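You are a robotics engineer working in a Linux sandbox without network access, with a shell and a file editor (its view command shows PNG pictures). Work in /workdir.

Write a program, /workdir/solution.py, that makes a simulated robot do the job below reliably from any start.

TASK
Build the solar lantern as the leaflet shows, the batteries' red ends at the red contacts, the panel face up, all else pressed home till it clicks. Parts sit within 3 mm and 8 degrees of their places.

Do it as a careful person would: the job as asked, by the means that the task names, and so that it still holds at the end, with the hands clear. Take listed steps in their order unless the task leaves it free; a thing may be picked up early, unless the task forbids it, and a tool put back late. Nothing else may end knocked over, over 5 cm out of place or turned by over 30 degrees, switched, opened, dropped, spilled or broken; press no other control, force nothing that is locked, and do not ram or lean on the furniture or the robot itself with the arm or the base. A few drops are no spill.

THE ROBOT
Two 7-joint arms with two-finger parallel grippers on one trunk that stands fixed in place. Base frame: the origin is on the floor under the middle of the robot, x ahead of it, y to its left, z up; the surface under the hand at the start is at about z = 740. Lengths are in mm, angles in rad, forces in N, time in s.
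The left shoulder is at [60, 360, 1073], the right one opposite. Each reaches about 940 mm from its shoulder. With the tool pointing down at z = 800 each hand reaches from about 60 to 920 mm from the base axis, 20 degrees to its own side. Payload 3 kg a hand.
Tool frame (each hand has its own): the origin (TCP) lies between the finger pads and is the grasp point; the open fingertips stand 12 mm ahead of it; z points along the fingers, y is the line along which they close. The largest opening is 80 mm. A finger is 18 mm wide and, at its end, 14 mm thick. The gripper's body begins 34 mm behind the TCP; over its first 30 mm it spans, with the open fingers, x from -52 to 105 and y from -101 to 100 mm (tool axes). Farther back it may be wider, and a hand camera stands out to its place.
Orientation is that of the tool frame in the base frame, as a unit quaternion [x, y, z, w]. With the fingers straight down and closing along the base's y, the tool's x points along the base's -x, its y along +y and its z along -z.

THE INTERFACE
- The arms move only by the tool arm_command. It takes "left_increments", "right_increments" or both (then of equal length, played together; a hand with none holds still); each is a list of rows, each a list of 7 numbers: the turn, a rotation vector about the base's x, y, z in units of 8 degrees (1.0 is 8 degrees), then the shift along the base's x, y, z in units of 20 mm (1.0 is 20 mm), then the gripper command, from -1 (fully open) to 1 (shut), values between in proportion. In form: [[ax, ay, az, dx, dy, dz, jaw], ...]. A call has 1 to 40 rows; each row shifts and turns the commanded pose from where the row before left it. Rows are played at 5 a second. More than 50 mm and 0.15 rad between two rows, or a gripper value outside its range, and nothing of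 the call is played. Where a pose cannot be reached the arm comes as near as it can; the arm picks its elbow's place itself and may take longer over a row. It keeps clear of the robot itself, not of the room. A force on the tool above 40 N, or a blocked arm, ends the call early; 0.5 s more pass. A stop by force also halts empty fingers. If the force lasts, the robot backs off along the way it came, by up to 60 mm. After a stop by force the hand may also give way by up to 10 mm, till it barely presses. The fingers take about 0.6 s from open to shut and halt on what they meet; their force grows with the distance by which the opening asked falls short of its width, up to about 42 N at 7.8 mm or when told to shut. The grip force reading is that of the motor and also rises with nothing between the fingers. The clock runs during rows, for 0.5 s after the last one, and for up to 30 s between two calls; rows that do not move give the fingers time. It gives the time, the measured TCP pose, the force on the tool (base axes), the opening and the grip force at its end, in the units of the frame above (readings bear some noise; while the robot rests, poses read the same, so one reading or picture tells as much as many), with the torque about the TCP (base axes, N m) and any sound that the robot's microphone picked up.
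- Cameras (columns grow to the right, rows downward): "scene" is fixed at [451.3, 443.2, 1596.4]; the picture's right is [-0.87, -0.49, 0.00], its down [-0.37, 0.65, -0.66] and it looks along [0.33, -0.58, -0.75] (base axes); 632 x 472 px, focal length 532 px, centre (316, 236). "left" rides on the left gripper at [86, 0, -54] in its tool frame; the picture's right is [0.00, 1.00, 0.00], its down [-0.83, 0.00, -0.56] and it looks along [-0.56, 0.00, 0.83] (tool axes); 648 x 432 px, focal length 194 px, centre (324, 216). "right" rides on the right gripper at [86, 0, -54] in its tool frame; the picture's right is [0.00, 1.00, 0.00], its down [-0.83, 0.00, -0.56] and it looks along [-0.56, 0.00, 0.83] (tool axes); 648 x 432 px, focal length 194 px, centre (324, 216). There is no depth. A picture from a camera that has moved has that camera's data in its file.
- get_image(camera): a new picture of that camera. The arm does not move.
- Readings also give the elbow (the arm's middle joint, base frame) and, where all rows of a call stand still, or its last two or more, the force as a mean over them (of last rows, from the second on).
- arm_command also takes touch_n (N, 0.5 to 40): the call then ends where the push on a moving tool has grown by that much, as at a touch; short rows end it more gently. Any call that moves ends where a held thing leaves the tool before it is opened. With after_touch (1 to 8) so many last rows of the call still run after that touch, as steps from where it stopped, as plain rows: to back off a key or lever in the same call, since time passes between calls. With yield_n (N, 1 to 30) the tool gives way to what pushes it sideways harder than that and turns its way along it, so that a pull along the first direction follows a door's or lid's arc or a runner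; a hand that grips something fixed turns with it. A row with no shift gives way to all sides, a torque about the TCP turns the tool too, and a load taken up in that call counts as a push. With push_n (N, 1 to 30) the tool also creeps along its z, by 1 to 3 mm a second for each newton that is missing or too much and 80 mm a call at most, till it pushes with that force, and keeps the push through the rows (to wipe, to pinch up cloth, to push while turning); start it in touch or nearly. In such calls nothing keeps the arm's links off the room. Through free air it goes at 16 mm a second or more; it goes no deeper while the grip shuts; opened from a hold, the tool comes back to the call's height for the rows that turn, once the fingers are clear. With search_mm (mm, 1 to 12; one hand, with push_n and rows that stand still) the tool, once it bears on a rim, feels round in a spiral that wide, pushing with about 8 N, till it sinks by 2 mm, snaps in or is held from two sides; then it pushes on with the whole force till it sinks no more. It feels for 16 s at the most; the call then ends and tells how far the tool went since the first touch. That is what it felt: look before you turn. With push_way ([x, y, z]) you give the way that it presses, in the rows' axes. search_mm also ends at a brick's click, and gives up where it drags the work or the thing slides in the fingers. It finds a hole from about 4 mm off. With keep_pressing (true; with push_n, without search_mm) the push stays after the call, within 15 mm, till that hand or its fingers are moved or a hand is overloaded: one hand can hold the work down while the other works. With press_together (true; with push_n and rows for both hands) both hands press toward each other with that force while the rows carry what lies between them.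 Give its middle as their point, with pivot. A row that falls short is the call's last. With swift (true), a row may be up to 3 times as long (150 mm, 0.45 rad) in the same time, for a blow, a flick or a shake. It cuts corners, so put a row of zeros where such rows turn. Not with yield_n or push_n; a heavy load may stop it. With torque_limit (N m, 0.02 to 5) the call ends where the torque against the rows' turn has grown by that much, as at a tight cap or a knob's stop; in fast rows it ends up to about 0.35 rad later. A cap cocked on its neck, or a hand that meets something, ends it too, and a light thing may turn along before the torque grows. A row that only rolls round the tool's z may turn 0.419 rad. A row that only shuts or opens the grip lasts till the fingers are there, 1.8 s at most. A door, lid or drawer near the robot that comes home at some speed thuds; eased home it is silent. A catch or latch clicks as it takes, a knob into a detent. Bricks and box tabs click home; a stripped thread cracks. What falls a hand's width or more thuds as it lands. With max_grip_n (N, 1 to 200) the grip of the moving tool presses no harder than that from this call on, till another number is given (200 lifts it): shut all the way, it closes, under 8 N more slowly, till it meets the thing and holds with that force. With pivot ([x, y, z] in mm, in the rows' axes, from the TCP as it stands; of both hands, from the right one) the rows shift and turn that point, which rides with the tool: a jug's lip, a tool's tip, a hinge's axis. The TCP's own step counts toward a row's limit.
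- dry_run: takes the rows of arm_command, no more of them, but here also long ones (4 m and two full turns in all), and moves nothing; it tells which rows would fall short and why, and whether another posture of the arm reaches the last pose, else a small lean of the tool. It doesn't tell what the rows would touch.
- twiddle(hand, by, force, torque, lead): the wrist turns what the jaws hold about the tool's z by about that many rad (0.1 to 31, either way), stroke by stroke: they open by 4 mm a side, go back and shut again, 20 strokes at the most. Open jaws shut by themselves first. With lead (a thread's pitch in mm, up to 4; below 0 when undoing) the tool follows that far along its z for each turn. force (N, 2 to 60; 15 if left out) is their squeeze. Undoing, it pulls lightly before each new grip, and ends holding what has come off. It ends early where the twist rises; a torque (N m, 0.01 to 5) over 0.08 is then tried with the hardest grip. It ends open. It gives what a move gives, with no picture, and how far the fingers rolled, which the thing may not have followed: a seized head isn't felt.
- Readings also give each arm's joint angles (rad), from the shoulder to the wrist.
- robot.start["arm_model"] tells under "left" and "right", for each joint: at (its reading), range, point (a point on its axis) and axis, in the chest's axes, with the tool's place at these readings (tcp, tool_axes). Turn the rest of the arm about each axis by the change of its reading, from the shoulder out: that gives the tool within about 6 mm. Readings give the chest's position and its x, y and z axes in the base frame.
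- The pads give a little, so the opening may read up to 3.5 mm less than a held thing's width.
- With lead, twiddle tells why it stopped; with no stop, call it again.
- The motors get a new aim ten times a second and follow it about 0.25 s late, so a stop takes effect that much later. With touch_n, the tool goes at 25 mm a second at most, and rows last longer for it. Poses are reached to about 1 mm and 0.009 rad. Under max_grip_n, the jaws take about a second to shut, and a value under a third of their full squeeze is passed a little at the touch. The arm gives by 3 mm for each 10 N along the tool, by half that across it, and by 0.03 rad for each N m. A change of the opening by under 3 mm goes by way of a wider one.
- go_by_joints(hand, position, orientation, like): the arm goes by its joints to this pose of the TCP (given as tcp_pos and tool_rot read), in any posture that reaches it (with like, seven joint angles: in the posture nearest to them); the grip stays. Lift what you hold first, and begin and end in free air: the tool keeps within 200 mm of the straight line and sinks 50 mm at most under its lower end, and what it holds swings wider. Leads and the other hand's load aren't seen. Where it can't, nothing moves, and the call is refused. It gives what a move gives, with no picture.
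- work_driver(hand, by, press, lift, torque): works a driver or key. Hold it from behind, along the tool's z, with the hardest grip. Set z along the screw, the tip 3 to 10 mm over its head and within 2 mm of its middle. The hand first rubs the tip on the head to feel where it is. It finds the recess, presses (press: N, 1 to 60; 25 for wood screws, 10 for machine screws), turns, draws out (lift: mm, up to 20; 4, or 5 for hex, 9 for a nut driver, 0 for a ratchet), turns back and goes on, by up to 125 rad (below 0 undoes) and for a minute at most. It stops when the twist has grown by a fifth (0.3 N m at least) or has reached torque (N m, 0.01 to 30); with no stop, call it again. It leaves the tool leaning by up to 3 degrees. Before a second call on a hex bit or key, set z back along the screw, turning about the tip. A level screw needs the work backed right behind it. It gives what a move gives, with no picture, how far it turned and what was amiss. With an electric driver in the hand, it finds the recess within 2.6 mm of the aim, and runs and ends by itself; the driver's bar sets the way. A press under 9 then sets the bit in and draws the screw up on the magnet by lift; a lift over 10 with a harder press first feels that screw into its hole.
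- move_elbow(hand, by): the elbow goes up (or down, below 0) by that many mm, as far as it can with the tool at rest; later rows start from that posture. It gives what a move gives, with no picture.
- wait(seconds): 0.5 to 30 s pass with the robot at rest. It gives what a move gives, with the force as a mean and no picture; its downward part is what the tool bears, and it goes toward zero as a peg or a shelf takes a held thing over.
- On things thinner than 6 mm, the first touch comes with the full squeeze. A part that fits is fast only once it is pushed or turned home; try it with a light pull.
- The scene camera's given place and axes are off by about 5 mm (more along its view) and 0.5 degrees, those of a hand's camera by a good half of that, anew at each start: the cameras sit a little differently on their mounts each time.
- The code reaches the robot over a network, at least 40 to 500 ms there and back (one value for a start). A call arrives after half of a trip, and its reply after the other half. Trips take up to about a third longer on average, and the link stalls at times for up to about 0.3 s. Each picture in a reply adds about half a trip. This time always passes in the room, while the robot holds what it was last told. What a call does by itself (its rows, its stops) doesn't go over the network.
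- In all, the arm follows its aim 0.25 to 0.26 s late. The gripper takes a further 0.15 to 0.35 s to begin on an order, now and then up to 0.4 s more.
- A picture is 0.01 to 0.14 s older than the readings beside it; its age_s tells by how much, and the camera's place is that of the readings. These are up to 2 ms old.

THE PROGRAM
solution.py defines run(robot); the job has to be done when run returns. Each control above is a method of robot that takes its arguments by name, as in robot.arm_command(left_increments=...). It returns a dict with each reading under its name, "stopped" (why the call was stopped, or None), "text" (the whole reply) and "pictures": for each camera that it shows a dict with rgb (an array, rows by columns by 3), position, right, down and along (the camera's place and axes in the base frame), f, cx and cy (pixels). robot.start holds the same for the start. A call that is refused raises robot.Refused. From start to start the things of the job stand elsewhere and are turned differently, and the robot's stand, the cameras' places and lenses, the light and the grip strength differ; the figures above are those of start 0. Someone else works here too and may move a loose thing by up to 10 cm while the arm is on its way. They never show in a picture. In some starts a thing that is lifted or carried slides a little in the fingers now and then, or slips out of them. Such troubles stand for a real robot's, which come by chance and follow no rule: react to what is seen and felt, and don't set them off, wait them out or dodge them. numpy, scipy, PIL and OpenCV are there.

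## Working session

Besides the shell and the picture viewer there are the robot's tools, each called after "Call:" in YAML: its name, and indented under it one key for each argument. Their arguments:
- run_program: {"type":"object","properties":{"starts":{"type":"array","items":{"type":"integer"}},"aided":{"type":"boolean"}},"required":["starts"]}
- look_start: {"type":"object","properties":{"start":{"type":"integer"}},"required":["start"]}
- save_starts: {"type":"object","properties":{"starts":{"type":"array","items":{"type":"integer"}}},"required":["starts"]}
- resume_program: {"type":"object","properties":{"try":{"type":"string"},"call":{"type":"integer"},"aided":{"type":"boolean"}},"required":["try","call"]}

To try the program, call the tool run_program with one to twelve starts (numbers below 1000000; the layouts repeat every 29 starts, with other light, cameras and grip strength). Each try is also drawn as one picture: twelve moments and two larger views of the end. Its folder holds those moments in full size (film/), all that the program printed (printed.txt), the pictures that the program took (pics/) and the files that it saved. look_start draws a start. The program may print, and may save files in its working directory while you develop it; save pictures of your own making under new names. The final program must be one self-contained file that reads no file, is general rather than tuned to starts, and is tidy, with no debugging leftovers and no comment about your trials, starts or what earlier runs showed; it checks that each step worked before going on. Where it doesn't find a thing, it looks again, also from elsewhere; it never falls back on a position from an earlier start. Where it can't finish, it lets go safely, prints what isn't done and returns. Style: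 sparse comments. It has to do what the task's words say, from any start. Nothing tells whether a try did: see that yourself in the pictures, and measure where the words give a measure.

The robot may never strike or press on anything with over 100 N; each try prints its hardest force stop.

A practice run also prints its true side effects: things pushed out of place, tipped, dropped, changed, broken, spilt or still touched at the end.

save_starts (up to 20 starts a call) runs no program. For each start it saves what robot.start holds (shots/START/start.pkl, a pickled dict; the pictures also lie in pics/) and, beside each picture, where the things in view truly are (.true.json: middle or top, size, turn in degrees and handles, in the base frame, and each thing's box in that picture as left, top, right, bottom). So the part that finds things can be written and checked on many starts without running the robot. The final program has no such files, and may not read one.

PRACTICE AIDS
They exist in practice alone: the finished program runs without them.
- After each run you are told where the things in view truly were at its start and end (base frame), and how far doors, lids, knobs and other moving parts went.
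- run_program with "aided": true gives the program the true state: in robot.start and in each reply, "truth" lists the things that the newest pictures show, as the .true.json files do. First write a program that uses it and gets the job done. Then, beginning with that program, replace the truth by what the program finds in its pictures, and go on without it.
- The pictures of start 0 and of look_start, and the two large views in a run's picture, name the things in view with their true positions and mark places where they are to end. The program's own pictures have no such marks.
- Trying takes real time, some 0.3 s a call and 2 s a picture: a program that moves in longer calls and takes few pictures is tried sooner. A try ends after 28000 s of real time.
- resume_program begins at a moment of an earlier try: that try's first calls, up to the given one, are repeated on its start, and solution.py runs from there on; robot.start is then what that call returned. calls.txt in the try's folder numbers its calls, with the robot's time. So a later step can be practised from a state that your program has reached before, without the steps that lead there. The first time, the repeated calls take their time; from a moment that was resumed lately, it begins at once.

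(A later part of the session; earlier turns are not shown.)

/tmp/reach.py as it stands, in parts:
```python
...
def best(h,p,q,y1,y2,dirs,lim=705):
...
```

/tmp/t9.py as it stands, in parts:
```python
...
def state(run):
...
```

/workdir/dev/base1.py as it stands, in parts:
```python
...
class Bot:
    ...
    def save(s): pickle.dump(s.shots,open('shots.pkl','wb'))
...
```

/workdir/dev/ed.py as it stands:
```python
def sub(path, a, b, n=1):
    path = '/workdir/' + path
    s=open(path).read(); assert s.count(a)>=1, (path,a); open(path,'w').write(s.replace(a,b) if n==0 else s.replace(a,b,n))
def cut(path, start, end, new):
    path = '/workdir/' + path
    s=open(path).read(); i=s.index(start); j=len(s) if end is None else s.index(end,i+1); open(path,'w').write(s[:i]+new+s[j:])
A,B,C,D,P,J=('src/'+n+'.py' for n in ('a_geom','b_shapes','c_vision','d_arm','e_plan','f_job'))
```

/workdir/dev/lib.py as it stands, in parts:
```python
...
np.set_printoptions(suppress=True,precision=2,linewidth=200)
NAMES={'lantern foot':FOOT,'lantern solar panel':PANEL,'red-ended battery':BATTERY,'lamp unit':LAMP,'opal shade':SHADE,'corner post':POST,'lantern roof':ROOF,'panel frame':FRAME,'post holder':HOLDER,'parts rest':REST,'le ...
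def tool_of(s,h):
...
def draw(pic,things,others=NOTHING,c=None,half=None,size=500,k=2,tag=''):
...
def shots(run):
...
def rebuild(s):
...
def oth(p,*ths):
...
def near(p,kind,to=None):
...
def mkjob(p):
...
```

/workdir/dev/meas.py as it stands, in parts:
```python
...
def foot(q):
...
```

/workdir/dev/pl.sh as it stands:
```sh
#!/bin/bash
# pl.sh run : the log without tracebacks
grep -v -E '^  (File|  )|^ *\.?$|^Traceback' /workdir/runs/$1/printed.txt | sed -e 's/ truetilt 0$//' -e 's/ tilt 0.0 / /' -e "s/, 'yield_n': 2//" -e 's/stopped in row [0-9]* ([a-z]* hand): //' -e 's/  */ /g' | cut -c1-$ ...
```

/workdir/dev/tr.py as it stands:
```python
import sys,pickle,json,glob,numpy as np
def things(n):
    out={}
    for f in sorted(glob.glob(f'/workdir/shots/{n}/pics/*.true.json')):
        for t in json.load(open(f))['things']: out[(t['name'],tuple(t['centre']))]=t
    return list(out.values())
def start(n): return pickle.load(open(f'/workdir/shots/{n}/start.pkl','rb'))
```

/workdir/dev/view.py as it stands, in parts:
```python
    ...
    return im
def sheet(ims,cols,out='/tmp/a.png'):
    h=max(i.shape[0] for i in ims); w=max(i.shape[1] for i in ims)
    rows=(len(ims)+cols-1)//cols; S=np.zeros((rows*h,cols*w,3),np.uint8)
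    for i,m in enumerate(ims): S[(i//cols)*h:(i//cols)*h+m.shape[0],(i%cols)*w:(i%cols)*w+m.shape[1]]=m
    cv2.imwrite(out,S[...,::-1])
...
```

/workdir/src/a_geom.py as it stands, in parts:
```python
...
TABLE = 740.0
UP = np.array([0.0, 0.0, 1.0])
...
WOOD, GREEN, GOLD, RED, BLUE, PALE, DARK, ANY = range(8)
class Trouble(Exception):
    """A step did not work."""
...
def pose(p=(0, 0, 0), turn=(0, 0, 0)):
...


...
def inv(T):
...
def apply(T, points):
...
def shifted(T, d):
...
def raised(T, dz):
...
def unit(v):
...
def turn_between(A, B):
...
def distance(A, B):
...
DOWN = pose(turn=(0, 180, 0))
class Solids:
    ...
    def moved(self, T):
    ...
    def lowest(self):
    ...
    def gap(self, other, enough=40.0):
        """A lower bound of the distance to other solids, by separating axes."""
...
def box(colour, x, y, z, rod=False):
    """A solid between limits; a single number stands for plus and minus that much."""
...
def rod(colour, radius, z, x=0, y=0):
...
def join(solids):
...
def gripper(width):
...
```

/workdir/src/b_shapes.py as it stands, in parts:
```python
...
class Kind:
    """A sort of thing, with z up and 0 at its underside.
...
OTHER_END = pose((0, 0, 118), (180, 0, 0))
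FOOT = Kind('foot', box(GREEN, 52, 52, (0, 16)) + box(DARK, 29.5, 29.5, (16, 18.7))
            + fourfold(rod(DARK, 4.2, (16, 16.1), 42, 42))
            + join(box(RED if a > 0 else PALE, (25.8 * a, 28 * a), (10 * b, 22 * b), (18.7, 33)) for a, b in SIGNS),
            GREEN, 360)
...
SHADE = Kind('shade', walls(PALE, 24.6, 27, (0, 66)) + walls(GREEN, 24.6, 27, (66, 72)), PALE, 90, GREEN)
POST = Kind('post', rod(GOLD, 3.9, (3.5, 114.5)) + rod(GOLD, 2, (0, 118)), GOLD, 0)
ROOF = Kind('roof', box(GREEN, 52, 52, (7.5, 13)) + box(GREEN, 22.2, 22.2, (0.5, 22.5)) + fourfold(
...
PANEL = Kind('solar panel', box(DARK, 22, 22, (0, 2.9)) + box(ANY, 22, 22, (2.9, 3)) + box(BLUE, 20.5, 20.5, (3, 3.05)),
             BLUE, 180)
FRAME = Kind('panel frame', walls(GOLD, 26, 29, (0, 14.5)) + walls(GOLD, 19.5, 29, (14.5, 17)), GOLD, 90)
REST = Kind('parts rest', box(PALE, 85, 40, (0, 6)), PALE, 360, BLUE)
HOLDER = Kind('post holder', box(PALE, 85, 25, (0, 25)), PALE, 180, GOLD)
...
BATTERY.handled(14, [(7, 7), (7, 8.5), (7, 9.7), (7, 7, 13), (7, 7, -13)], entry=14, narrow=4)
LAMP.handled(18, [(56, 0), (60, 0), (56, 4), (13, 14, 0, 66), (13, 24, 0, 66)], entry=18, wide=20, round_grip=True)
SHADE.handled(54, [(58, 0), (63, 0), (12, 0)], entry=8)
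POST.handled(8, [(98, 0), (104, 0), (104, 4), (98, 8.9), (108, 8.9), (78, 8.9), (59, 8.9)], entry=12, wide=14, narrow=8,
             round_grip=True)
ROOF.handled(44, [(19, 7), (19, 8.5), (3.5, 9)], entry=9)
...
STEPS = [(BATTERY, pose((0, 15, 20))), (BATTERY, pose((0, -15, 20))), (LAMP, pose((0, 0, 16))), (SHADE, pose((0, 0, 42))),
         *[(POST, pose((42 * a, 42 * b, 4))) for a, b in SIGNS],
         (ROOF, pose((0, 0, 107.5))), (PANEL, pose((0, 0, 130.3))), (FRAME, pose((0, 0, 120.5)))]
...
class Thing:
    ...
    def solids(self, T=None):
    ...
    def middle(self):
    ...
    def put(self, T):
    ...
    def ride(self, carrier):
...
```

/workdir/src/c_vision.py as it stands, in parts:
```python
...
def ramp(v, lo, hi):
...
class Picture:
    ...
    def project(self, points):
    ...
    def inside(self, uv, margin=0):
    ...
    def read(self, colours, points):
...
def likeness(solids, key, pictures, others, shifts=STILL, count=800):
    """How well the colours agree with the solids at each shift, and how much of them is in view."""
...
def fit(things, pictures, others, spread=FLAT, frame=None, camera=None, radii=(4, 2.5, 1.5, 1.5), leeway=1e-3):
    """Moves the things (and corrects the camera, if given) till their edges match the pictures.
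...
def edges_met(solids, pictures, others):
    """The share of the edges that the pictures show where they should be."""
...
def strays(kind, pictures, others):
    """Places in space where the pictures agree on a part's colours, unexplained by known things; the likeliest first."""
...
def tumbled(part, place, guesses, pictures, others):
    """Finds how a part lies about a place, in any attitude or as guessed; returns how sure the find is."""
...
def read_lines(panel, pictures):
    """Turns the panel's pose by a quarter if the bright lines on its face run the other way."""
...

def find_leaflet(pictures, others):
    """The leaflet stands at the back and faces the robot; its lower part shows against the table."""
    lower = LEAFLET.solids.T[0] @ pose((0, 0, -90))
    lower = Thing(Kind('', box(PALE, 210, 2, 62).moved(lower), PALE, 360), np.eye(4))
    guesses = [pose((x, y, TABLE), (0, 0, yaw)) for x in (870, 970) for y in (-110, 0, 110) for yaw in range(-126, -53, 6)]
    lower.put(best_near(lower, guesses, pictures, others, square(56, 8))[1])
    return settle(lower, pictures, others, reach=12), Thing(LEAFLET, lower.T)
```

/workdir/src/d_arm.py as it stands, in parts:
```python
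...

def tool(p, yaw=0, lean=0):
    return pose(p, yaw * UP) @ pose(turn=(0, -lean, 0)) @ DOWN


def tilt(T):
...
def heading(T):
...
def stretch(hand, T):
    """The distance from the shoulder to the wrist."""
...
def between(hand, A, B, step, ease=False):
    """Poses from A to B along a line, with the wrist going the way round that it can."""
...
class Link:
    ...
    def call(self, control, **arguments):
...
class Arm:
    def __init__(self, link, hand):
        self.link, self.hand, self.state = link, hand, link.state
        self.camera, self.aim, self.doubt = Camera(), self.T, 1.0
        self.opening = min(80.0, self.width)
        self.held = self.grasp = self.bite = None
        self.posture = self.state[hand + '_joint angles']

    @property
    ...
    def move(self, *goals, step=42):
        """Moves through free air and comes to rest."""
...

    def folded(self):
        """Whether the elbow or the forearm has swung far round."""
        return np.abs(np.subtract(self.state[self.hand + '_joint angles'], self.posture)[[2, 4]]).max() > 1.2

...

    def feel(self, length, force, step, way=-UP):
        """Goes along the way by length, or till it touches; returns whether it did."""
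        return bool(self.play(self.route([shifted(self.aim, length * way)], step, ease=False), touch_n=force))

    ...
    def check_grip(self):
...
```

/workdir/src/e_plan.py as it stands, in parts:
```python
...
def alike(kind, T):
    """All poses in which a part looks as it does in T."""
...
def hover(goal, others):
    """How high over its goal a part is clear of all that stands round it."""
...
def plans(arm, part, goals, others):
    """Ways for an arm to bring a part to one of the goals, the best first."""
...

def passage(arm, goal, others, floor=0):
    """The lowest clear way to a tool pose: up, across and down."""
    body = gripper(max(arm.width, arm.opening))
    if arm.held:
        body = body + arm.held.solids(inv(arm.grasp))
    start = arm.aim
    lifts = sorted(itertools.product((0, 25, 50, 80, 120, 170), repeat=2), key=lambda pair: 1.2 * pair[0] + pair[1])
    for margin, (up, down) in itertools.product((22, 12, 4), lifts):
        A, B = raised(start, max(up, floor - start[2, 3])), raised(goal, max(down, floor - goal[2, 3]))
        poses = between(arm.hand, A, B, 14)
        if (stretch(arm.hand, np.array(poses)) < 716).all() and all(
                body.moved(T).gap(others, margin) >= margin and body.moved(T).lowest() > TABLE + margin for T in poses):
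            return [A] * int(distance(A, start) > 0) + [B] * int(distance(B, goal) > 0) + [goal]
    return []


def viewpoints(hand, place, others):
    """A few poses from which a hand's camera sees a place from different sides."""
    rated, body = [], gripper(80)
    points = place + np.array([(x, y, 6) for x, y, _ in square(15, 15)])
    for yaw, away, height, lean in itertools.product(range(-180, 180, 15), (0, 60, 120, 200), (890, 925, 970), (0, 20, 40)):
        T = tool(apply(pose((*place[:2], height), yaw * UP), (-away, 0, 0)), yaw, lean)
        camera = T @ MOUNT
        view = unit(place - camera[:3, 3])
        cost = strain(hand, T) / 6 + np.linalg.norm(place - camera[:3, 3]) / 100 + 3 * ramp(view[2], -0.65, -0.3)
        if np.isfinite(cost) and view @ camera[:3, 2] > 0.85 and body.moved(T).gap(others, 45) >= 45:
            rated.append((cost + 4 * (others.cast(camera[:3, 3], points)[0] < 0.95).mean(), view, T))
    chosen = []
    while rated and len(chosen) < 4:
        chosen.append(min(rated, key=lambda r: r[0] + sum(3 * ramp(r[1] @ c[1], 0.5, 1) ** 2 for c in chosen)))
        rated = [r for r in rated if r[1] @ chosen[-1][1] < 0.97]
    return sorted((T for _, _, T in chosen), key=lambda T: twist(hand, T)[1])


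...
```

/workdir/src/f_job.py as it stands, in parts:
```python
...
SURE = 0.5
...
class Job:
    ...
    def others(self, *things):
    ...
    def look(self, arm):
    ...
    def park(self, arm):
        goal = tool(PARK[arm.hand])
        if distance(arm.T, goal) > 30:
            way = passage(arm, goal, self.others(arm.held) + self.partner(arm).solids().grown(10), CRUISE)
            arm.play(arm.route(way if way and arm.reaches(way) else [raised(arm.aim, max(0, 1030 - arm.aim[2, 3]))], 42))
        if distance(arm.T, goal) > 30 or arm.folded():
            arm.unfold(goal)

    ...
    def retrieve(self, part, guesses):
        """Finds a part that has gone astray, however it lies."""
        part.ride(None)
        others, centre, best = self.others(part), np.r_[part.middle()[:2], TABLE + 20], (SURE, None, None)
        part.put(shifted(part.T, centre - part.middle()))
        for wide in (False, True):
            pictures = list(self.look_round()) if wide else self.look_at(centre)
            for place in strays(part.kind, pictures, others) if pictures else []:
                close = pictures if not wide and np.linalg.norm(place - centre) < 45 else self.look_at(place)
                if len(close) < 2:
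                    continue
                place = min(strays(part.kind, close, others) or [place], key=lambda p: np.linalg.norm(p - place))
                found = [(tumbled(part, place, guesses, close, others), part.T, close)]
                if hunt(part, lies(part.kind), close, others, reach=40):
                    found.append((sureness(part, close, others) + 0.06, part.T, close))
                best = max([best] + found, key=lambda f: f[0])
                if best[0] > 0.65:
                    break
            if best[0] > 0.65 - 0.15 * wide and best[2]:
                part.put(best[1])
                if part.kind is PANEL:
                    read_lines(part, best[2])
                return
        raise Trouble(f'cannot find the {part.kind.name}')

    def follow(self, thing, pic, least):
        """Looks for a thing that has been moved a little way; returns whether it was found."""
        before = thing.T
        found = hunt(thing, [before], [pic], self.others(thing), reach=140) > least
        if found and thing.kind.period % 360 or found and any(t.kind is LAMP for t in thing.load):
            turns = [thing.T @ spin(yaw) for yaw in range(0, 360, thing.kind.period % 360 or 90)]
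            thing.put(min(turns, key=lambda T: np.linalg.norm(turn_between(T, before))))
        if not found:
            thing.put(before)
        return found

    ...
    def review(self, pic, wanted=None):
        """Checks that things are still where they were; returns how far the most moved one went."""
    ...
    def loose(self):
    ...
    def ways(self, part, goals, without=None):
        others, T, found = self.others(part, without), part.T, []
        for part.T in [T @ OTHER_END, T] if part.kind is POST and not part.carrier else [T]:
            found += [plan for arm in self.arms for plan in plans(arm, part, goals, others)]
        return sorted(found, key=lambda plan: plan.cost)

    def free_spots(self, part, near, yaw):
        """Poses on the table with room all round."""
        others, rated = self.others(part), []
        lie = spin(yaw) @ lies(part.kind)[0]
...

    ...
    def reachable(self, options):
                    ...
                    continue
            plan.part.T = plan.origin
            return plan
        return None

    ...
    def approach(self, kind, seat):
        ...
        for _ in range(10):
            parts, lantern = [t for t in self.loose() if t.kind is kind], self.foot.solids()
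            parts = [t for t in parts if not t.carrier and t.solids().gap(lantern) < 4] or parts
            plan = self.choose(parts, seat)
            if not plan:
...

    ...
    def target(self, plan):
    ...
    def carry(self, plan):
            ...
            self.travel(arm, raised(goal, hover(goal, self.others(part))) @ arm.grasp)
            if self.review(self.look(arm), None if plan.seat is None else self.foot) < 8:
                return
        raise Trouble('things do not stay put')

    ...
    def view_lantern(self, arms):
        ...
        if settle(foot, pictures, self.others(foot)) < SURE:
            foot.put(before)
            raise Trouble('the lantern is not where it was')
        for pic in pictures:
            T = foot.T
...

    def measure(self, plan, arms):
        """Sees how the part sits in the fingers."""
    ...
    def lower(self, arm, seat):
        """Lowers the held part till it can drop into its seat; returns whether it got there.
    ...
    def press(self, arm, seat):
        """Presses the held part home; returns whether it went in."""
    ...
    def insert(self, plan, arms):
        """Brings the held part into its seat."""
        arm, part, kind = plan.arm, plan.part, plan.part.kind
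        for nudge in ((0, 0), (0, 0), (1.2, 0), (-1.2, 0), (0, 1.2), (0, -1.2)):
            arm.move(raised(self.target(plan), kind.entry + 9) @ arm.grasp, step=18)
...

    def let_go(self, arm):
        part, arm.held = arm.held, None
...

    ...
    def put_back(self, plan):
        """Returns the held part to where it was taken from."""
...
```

```bash
cd /workdir; export OMP_NUM_THREADS=1; sed -i '/^def point/,$d' /tmp/tip.py; cat >> /tmp/tip.py <<'E'
def point(E, pic):
    along, across = np.mgrid[-5:14:0.5, -7:7.1:0.5]
    side = np.cross(E[:3, 2], unit(E[:3, 3] - pic.eye))
    P = E[:3, 3] + along[..., None] * E[:3, 2] + across[..., None] * unit(side)
    if not pic.inside(pic.project(P)).all(): return 0,0,0,1
    patch = cv2.remap(pic.image, pic.project(P).astype(np.float32), None, cv2.INTER_CUBIC)
    out=[]
    for y in ((patch[...,1]-patch[...,2])/(patch[...,1]+4), np.linalg.norm(patch-np.median(patch[:3],(0,1)),axis=2)):
        y=np.clip(y-np.median(y[:3]),0,None); y=np.clip(y-.15*np.percentile(y,90),0,.55*np.percentile(y,90))
        w=y.sum(1); w/=w[-8:].mean()
        def var(k): q=(k[:,None]*y); m=(q*across).sum()/q.sum(); return (q*(across-m)**2).sum()/q.sum()
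        out.append(var(1.*(along[:,0]>9))-var(1e-6+ramp(w,.05,.2)*ramp(-w,-.65,-.45)))
    return *out,np.linalg.norm(side),np.linalg.norm(E[:3,3]-pic.eye)
for run,i,T,pics,o in cases:
    if abs(T[2,2])>.7: continue
    R=np.array([[point(E,p) for p in pics] for E in (T,T@OTHER_END)])
    W=R[...,2]**6/R[...,3]**2; m=(R[...,:2]*W[...,None]).sum(1)/W.sum(1)[:,None]
    print(run,i,T[:3,2],'chroma',m[:,0],'rgb',m[:,1],'|',R[0,:,0].round(1),R[1,:,0].round(1))
E
python3 /tmp/tip.py 2>&1 | grep -v -i warn
```

```text
033_start10 52 [0.42 0.91 0.  ] chroma [3.32 3.75] rgb [8.2  6.77] | [3.3 3.9 3.1 3.2] [3.3 2.6 3.4 4.4]
033_start10 75 [0.42 0.91 0.  ] chroma [3.38 3.58] rgb [5.54 6.34] | [3.1 0.  4.  2.9] [0.  0.  2.6 3.8]
033_start10 108 [-0.41 -0.91 -0.  ] chroma [3.44 3.48] rgb [8.28 8.48] | [3.6 3.3 3.  3.5] [3.1 3.4 4.3 3.1]
033_start10 130 [-0.41 -0.91 -0.  ] chroma [3.72 3.66] rgb [7.48 8.19] | [3.9 3.5 2.7 3.8] [2.7 3.6 4.3 3.4]
033_start10 152 [-0.41 -0.91 -0.  ] chroma [3.58 3.53] rgb [7.28 8.92] | [3.8 3.4 3.  3.6] [2.8 3.2 4.2 3.4]
033_start10 174 [-0.41 -0.91 -0.  ] chroma [3.53 3.41] rgb [7.24 9.28] | [3.8 3.3 2.5 3.5] [2.8 3.3 4.1 3.2]
033_start10 196 [-0.41 -0.91 -0.  ] chroma [3.55 3.52] rgb [7.53 9.78] | [3.8 3.3 2.7 3.6] [3.  3.2 4.2 3.4]
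033_start24 58 [0.1  0.99 0.  ] chroma [3.34 3.55] rgb [8.43 3.79] | [2.9 3.3 3.6 3.3] [3.3 2.7 2.8 4.7]
033_start24 115 [0.11 0.99 0.01] chroma [3.7  3.67] rgb [9.52 7.51] | [3.1 3.2 4.3 3.6] [3.8 3.6 2.7 3.7]
033_start24 134 [-0.89  0.45  0.  ] chroma [3.99 4.02] rgb [8.04 3.14] | [3.8 3.4 4.1 4.1] [3.8 2.9 8.8 4.8]
033_start24 140 [-0.89  0.45  0.  ] chroma [4.01 3.69] rgb [7.95 8.52] | [3.8 3.4 4.2 4. ] [4.5 3.1 2.8 3. ]
033_start24 152 [-0.89  0.45  0.  ] chroma [3.96 3.7 ] rgb [7.83 6.11] | [3.3 3.6 3.6 4.3] [4.2 3.9 2.9 2.8]
033_start24 160 [-0.9   0.44 -0.  ] chroma [3.81 3.84] rgb [9.37 6.19] | [3.1 3.6 3.2 4.2] [4.2 4.3 3.  2.5]
033_start24 168 [-0.9   0.43  0.  ] chroma [3.86 3.68] rgb [8.35 5.87] | [3.5 3.8 3.3 4.2] [4.  4.1 2.8 2.7]
033_start24 176 [-0.9   0.43  0.  ] chroma [3.75 3.83] rgb [8.19 6.25] | [3.2 3.6 3.2 4.1] [4.2 4.3 2.9 2.8]
033_start8 47 [-0.85 -0.42  0.31] chroma [3.42 3.29] rgb [5.85 8.63] | [3.5 3.4 3.  2.8] [3.  3.2 4.2 4. ]
029_start16 75 [0.66 0.75 0.  ] chroma [3.93 3.54] rgb [10.73  8.31] | [3.5 4.1 4.2 4.2] [3.5 2.9 2.4 3.6]
029_start23 77 [ 0.06  1.   -0.  ] chroma [3.39 3.44] rgb [8.83 8.46] | [2.6 3.2 3.9 4.2] [3.6 3.3 2.7 2.3]
```

```bash
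cd /workdir; python3 - <<'E'
exec(open('dev/ed.py').read())
sub(B,"POST = Kind('post', rod(GOLD, 3.9, (3.5, 114.5)) + rod(GOLD, 2, (0, 118)), GOLD, 0)","POST = Kind('post', rod(GOLD, 3.9, (1.5, 113.5)) + rod(GOLD, 2, (0, 117.5)), GOLD, 0)")
sub(B,"REST = Kind('parts rest', box(PALE, 85, 40, (0, 6)), PALE, 360, BLUE)","REST = Kind('parts rest', box(PALE, 85, 40, (0, 6)) + box(DARK, (31, 59), 14, (6, 15)), PALE, 360, BLUE)")
sub(B,"[(56, 0), (60, 0), (56, 4), (13, 14, 0, 66)","[(56, 0), (60, 0), (56, 4), (61, 8.5), (13, 14, 0, 66)")
sub(B,"""(98, 8.9), (108, 8.9), (78, 8.9), (59, 8.9)], entry=12, wide=14, narrow=8,
             round_grip=True)""","""(98, 8.9), (106, 8.9), (78, 8.9), (59, 8.9), (30, 8.9), (8, 8.9)],
             entry=12, wide=14, narrow=8, round_grip=True)""")
sub(C,"def find_leaflet(",'''def taper(end, pictures):
    """Over what length a post's colour fades out at one end, as seen from the side: longer at its pointed top."""
    along, across = np.mgrid[-5:14:0.5, -7:7.1:0.5][..., None]
    lengths, weights = [3.0], [1e-9]
    for pic in pictures:
        ray = end[:3, 3] - pic.eye
        side = np.cross(end[:3, 2], unit(ray))
        uv = pic.project(end[:3, 3] + along * end[:3, 2] + across * unit(side))
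        if pic.inside(uv).all():
            _, green, blue = cv2.split(cv2.remap(pic.image, uv.astype(np.float32), None, cv2.INTER_CUBIC))
            yellow = (green - blue) / (green + 4)
            width = np.maximum(yellow - np.median(yellow[:3]), 0).sum(1)
            width /= width[-8:].mean() + 1e-9
            lengths.append((ramp(width, 0.1, 0.3) * ramp(-width, -0.9, -0.7)).sum() / 2)
            weights.append((side @ side) ** 3 / (ray @ ray) * (width[-8:].min() > 0.5))
    return np.average(lengths, weights=weights)


def read_point(post, guesses, pictures):
    """Turns the post's pose end for end if its point is at the other end."""
    axis = post.T[:3, 2]
    known = [G[:3, 2] @ axis for G in guesses
             if abs(G[:3, 2] @ axis) > 0.9 and np.linalg.norm(apply(G, 59 * UP) - post.middle()) < 30]
    if known[0] < 0 if known else taper(post.T, pictures) > taper(post.T @ OTHER_END, pictures):
        post.put(post.T @ OTHER_END)


def find_leaflet(''')
sub(J,"""                    read_lines(part, best[2])
""","""                    read_lines(part, best[2])
                if part.kind is POST:
                    read_point(part, guesses, best[2])
""")
sub(J,"""        if not found:
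            thing.put(before)
""","""        if found and thing.kind is POST:
            read_point(thing, [shifted(before, thing.middle() - apply(before, 59 * UP))], [pic])
        if not found:
            thing.put(before)
""")
cut(J,"        others, T, found = self.others(part, without)","    def free_spots",'''        others = self.others(part, without)
        return sorted((plan for arm in self.arms for plan in plans(arm, part, goals, others)), key=lambda plan: plan.cost)

''')
sub(J,"""            plan.part.T = plan.origin
""","")
sub(J,"""            parts, lantern = [t for t in self.loose() if t.kind is kind], self.foot.solids()
            parts = [t for t in parts if not t.carrier and t.solids().gap(lantern) < 4] or parts
""","""            parts = [t for t in self.loose() if t.kind is kind]
            way_in = join(kind.solids.moved(raised(self.foot.T @ seat, dz)) for dz in (0, 15, 30))
            parts = [t for t in parts if t.solids().gap(way_in) < 3] or parts
""")
sub(J,"""            if self.review(self.look(arm), None if plan.seat is None else self.foot) < 8:
""","""            pic = self.look(arm)
            in_view = likeness(self.foot.solids(), GREEN, [pic], self.others(self.foot))[1] > 0.3
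            if self.review(pic, self.foot if in_view and plan.seat is not None else None) < 8:
""")
sub(J,"""            foot.put(before)
            raise Trouble('the lantern is not where it was')""","""            foot.put(before)
            self.follow(foot, pictures[-1], SURE)
            raise Trouble('the lantern is not where it was')""")
cut(J,'''        arm, part, kind = plan.arm, plan.part, plan.part.kind
        for nudge''',"    def let_go",'''        arm, part, kind, silent = plan.arm, plan.part, plan.part.kind, 0
        for nudge in ((0, 0), (0, 0), (1.2, 0), (-1.2, 0), (0, 1.2), (0, -1.2)):
            arm.move(raised(self.target(plan), kind.entry + 9) @ arm.grasp, step=18)
            self.measure(plan, arms)
            seat, snaps = self.target(plan), self.link.snaps
            arm.move(seat @ pose((*nudge, kind.entry + 4)) @ arm.grasp, step=3)
            entered = self.lower(arm, seat) if kind.gentle or kind is PANEL else self.press(arm, seat)
            part.clicked = self.link.snaps > snaps
            if part.clicked:
                return
            arm.check_grip()
            silent += entered
            if entered and (kind is not POST or plan.origin[2, 2] > 0.9):
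                return
            arm.move(raised(arm.aim, 10 + 10 * entered), step=5)
            if silent == 2:
                plan.origin, arm.grasp = plan.origin @ OTHER_END, OTHER_END @ arm.grasp
                self.put_back(plan)
                raise Trouble('the post is upside down')
        raise Trouble(f'the {kind.name} does not go in')

''')
sub(J,"if distance(arm.T, goal) > 30 or arm.folded():\n            arm.unfold","if distance(arm.T, goal) > 30 or arm.folded(0.6):\n            arm.unfold")
cut(D,"    def folded(self):","    def feel",'''    def folded(self, limit=1.2):
        """Whether the elbow or the forearm has swung far round."""
        return np.abs(self.state[self.hand + '_joint angles'])[[2, 4]].max() > limit

    def unfold(self, T):
        """Goes by the joints to a pose in free air, with the elbow up."""
        self.link.call('go_by_joints', hand=self.hand, position=T[:3, 3].tolist(),
                       orientation=Rotation.from_matrix(T[:3, :3]).as_quat().tolist(), like=ELBOW_UP)
        self.aim, self.doubt = self.T, 3.0

''')
sub(D,"        self.posture = self.state[hand + '_joint angles']\n","")
sub(D,"\n\n\ndef tool(","\nELBOW_UP = [0, -0.45, 0, 2.7, 0, 0.9, 0]\n\n\ndef tool(")
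E
export OMP_NUM_THREADS=1; cat > /tmp/a.py <<'E'
exec(open('/workdir/dev/lib.py').read())
S=shots('033_start24')
for k in (133,):
    p=rebuild(S[k]); print(p.tag); job=mkjob(p); post=[t for t in p.things if t.kind is POST and not t.carrier][0]; print(post.T[:3,3],post.T[:3,2],job.steps[0][1][:3,3])
    for flip in (0,1):
      post.T=post.T@OTHER_END
      for pl in job.ways(post,alike(POST,job.foot.T@job.steps[0][1]))[::2]:
        arm=pl.arm; pick=post.T@pl.grasp; place=pl.goal@pl.grasp; o=job.others(post)
        arm.aim=raised(pick,30); arm.held=post; arm.grasp=pl.grasp; arm.opening=0; arm.state[arm.hand+'_grip_width']=7
        goal=raised(pl.goal,hover(pl.goal,o))@pl.grasp; way=passage(arm,goal,o)
        P=between(arm.hand,raised(arm.aim,120),goal,14); body=gripper(7)+post.solids(inv(pl.grasp))
        print(arm.hand,round(pl.cost,1),pick[:3,3],round(tilt(pick)),round(heading(pick)),'>',place[:3,3],round(tilt(place)),round(heading(place)),place[:3,2],len(way),body.moved(goal).gap(o),stretch(arm.hand,np.array(P)).max().round(),np.round([body.moved(T).gap(o) for T in P[::4]]))
        arm.held=None
E
python3 /tmp/a.py; dev/pl.sh 033_start24 170 | grep -E "PLAN post" | tail -9 | head -5
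```

```text
133_approach
[ 635.65 -117.26  743.9 ] [-0.89  0.46 -0.  ] [-42. -42.   4.]
right 35.1 [600.14 -98.84 752.8 ] 0 153 > [674.68 -73.69 822.03] 90 167 [ 0.98 -0.22 -0.  ] 2 35.930710296107264 505.0 [40. 40. 40. 40.]
left 35.5 [600.14 -98.84 752.8 ] 0 153 > [674.47 -76.   822.03] 90 -178 [ 1.    0.04 -0.  ] 2 35.930710296107264 606.0 [40. 40. 40. 40. 36.]
left 35.7 [600.14 -98.84 752.8 ] 0 153 > [674.68 -73.69 822.03] 90 167 [ 0.98 -0.22 -0.  ] 2 35.930710296107264 604.0 [40. 40. 40. 40.]
right 35.8 [600.14 -98.84 752.8 ] 0 153 > [675.48 -71.51 822.03] 90 152 [ 0.89 -0.46 -0.  ] 2 35.9307102961073 507.0 [40. 40. 40. 36.]
left 33.6 [548.66 -72.13 752.8 ] 0 -27 > [674.88 -78.29 842.03] 90 -163 [ 0.95  0.3  -0.  ] 2 35.930710296107186 718.0 [40. 40. 40. 40. 40. 40. 40. 38.]
right 33.7 [548.66 -72.13 752.8 ] 0 -27 > [676.82 -69.61 842.03] 90 137 [ 0.74 -0.68 -0.  ] 2 35.93071029610709 701.0 [40. 40. 40. 40. 40. 40. 40. 40. 39.]
right 33.8 [548.66 -72.13 752.8 ] 0 -27 > [674.68 -73.69 842.03] 90 167 [ 0.98 -0.22 -0.  ] 2 35.93071029610721 668.0 [40. 40. 40. 40. 40. 40. 40. 40. 40. 38.]
left 33.9 [548.66 -72.13 752.8 ] 0 -27 > [674.68 -73.69 842.03] 90 167 [ 0.98 -0.22 -0.  ] 2 35.93071029610721 690.0 [40. 40. 40. 40. 40. 40. 40. 40. 39.]
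[1131|1208] PLAN post right last=True cost 2.1 lean 0 then 0 tilted 0 to [ 707.9 -156.3 744. ] call 482
[1298|1388] PLAN post right last=False cost 44.5 lean 0 then 0 tilted 90 to [532.7 -62.7 743.9] call 559
[1341|1429] PLAN post left last=True cost 33.6 lean 0 then 90 tilted 0 to [683.4 -75.6 744. ] call 581
[1420|1498] PLAN post left last=True cost 33.6 lean 0 then 90 tilted 0 to [683.4 -75.6 744. ] call 617
[1499|1567] PLAN post right last=True cost 33.7 lean 0 then 90 tilted 0 to [683.4 -75.6 744. ] call 658
```

```bash
cd /workdir; python3 - <<'E'
exec(open('dev/ed.py').read())
cut(P,"def passage(","def viewpoints",'''def passage(arm, goal, others, floor=0):
    """The lowest clear way to a tool pose: up, across and down. A detour turns the wrist while the tool hangs upright."""
    body = gripper(max(arm.width, arm.opening))
    if arm.held:
        body = body + arm.held.solids(inv(arm.grasp))
    start = arm.aim
    lifts = sorted(itertools.product((0, 25, 50, 80, 120, 170), repeat=2), key=lambda pair: 1.2 * pair[0] + pair[1])
    detours = (1, 0) if max(tilt(start), tilt(goal)) > 60 else (0, 1)
    for detour, margin, (up, down) in itertools.product(detours, (22, 12, 4), lifts):
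        A, B = raised(start, max(up, floor - start[2, 3])), raised(goal, max(down, floor - goal[2, 3]))
        via = [tool((600, (A + B)[1, 3] / 2, max(A[2, 3], B[2, 3])), heading(max(A, B, key=tilt)))] * detour
        poses = [T for first, last in zip([A] + via, via + [B]) for T in between(arm.hand, first, last, 14)]
        if (stretch(arm.hand, np.array(poses)) < 716).all() and all(
                body.moved(T).gap(others, margin) >= margin and body.moved(T).lowest() > TABLE + margin for T in poses):
            return [A] * int(distance(A, start) > 0) + via + [B] * int(distance(B, goal) > 0) + [goal]
    return []


''')
E
export OMP_NUM_THREADS=1; cat > /tmp/a.py <<'E'
exec(open('/workdir/dev/lib.py').read())
for run,k,c in (('033_start3',100,(631,63,756)),('033_start5',111,(686,95,756))):
    S=shots(run); pics=[rebuild(s) for s in S[k:k+4]]; p=pics[0]; part=near(p,PANEL); part.ride(None); o=oth(p,part)
    st=strays(PANEL,pics,o); print(run,[s['tag'] for s in S[k:k+4]],st)
    r=tumbled(part,st[0],[],pics,o); print(r,part.middle(),tilt(part.T@DOWN),[(round(likeness(part.solids(),BLUE,[q],o)[0][0],2),round(edges_met(part.solids(),[q],o),2)) for q in pics])
for run in ('030_start25','030_start26','030_start28','030_start32'):
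    S=shots(run); k=[i for i,s in enumerate(S) if any(n=='solar panel' and h for n,T,c,h in s['things'])][-1]
    pics=[rebuild(s) for s in S[k+1:k+3]]; p=pics[0]; part=near(p,PANEL); foot=near(p,FOOT); o=oth(p,part)
    part.put(min(alike(PANEL,foot.T@STEPS[-2][1]),key=lambda T:np.linalg.norm(turn_between(T,part.T))))
    fit([part], pics, o, (2, 2, 2, 3, 3, 3), radii=(5, 3, 2, 1.5), leeway=1)
    print(run,[(q.tag,np.round([likeness(part.solids(),BLUE,[q],o)[0][0],likeness(part.solids(),BLUE,[q],o)[1],edges_met(part.solids(),[q],o)],2)) for q in pics])
    ims=globals().get('ims',[])+[np.vstack([draw(q,[part],o,c=part.middle(),half=45,size=380) for q in pics])]
from PIL import Image
Image.fromarray(np.hstack(ims)).save('/tmp/a.png')
E
python3 /tmp/a.py
```

```text
033_start3 ['100_retrieve', '101_retrieve', '102_retrieve', '103_retrieve'] [array([629.78,  63.2 , 762.49]), array([704.24, -10.69, 749.9 ]), array([ 985.71, -187.26,  750.41])]
0.8090502218744109 [630.55  62.44 758.08] 1.3971327766956374 [(np.float64(0.97), np.float64(0.76)), (np.float64(0.98), np.float64(0.56)), (np.float64(0.96), np.float64(0.65)), (np.float64(0.92), np.float64(0.69))]
033_start5 ['111_retrieve', '112_retrieve', '113_retrieve', '114_retrieve'] [array([685.39,  92.36, 760.91]), array([794.94, -47.31, 749.74]), array([785.42, -59.65, 790.08])]
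0.762457837621662 [685.15  94.26 757.95] 2.3202998125507 [(np.float64(0.85), np.float64(0.7)), (np.float64(0.92), np.float64(0.7)), (np.float64(0.92), np.float64(0.57)), (np.float64(0.9), np.float64(0.54))]
030_start25 [('84_confirm', array([0.82, 0.96, 0.28])), ('85_confirm', array([0.5 , 0.85, 0.71]))]
030_start26 [('86_confirm', array([0.84, 0.99, 0.47])), ('87_confirm', array([0.46, 0.83, 0.49]))]
030_start28 [('84_confirm', array([0.81, 0.98, 0.58])), ('85_confirm', array([0.53, 0.88, 0.87]))]
030_start32 [('101_confirm', array([0.84, 0.99, 0.46])), ('102_confirm', array([0.53, 0.88, 0.7 ]))]
```

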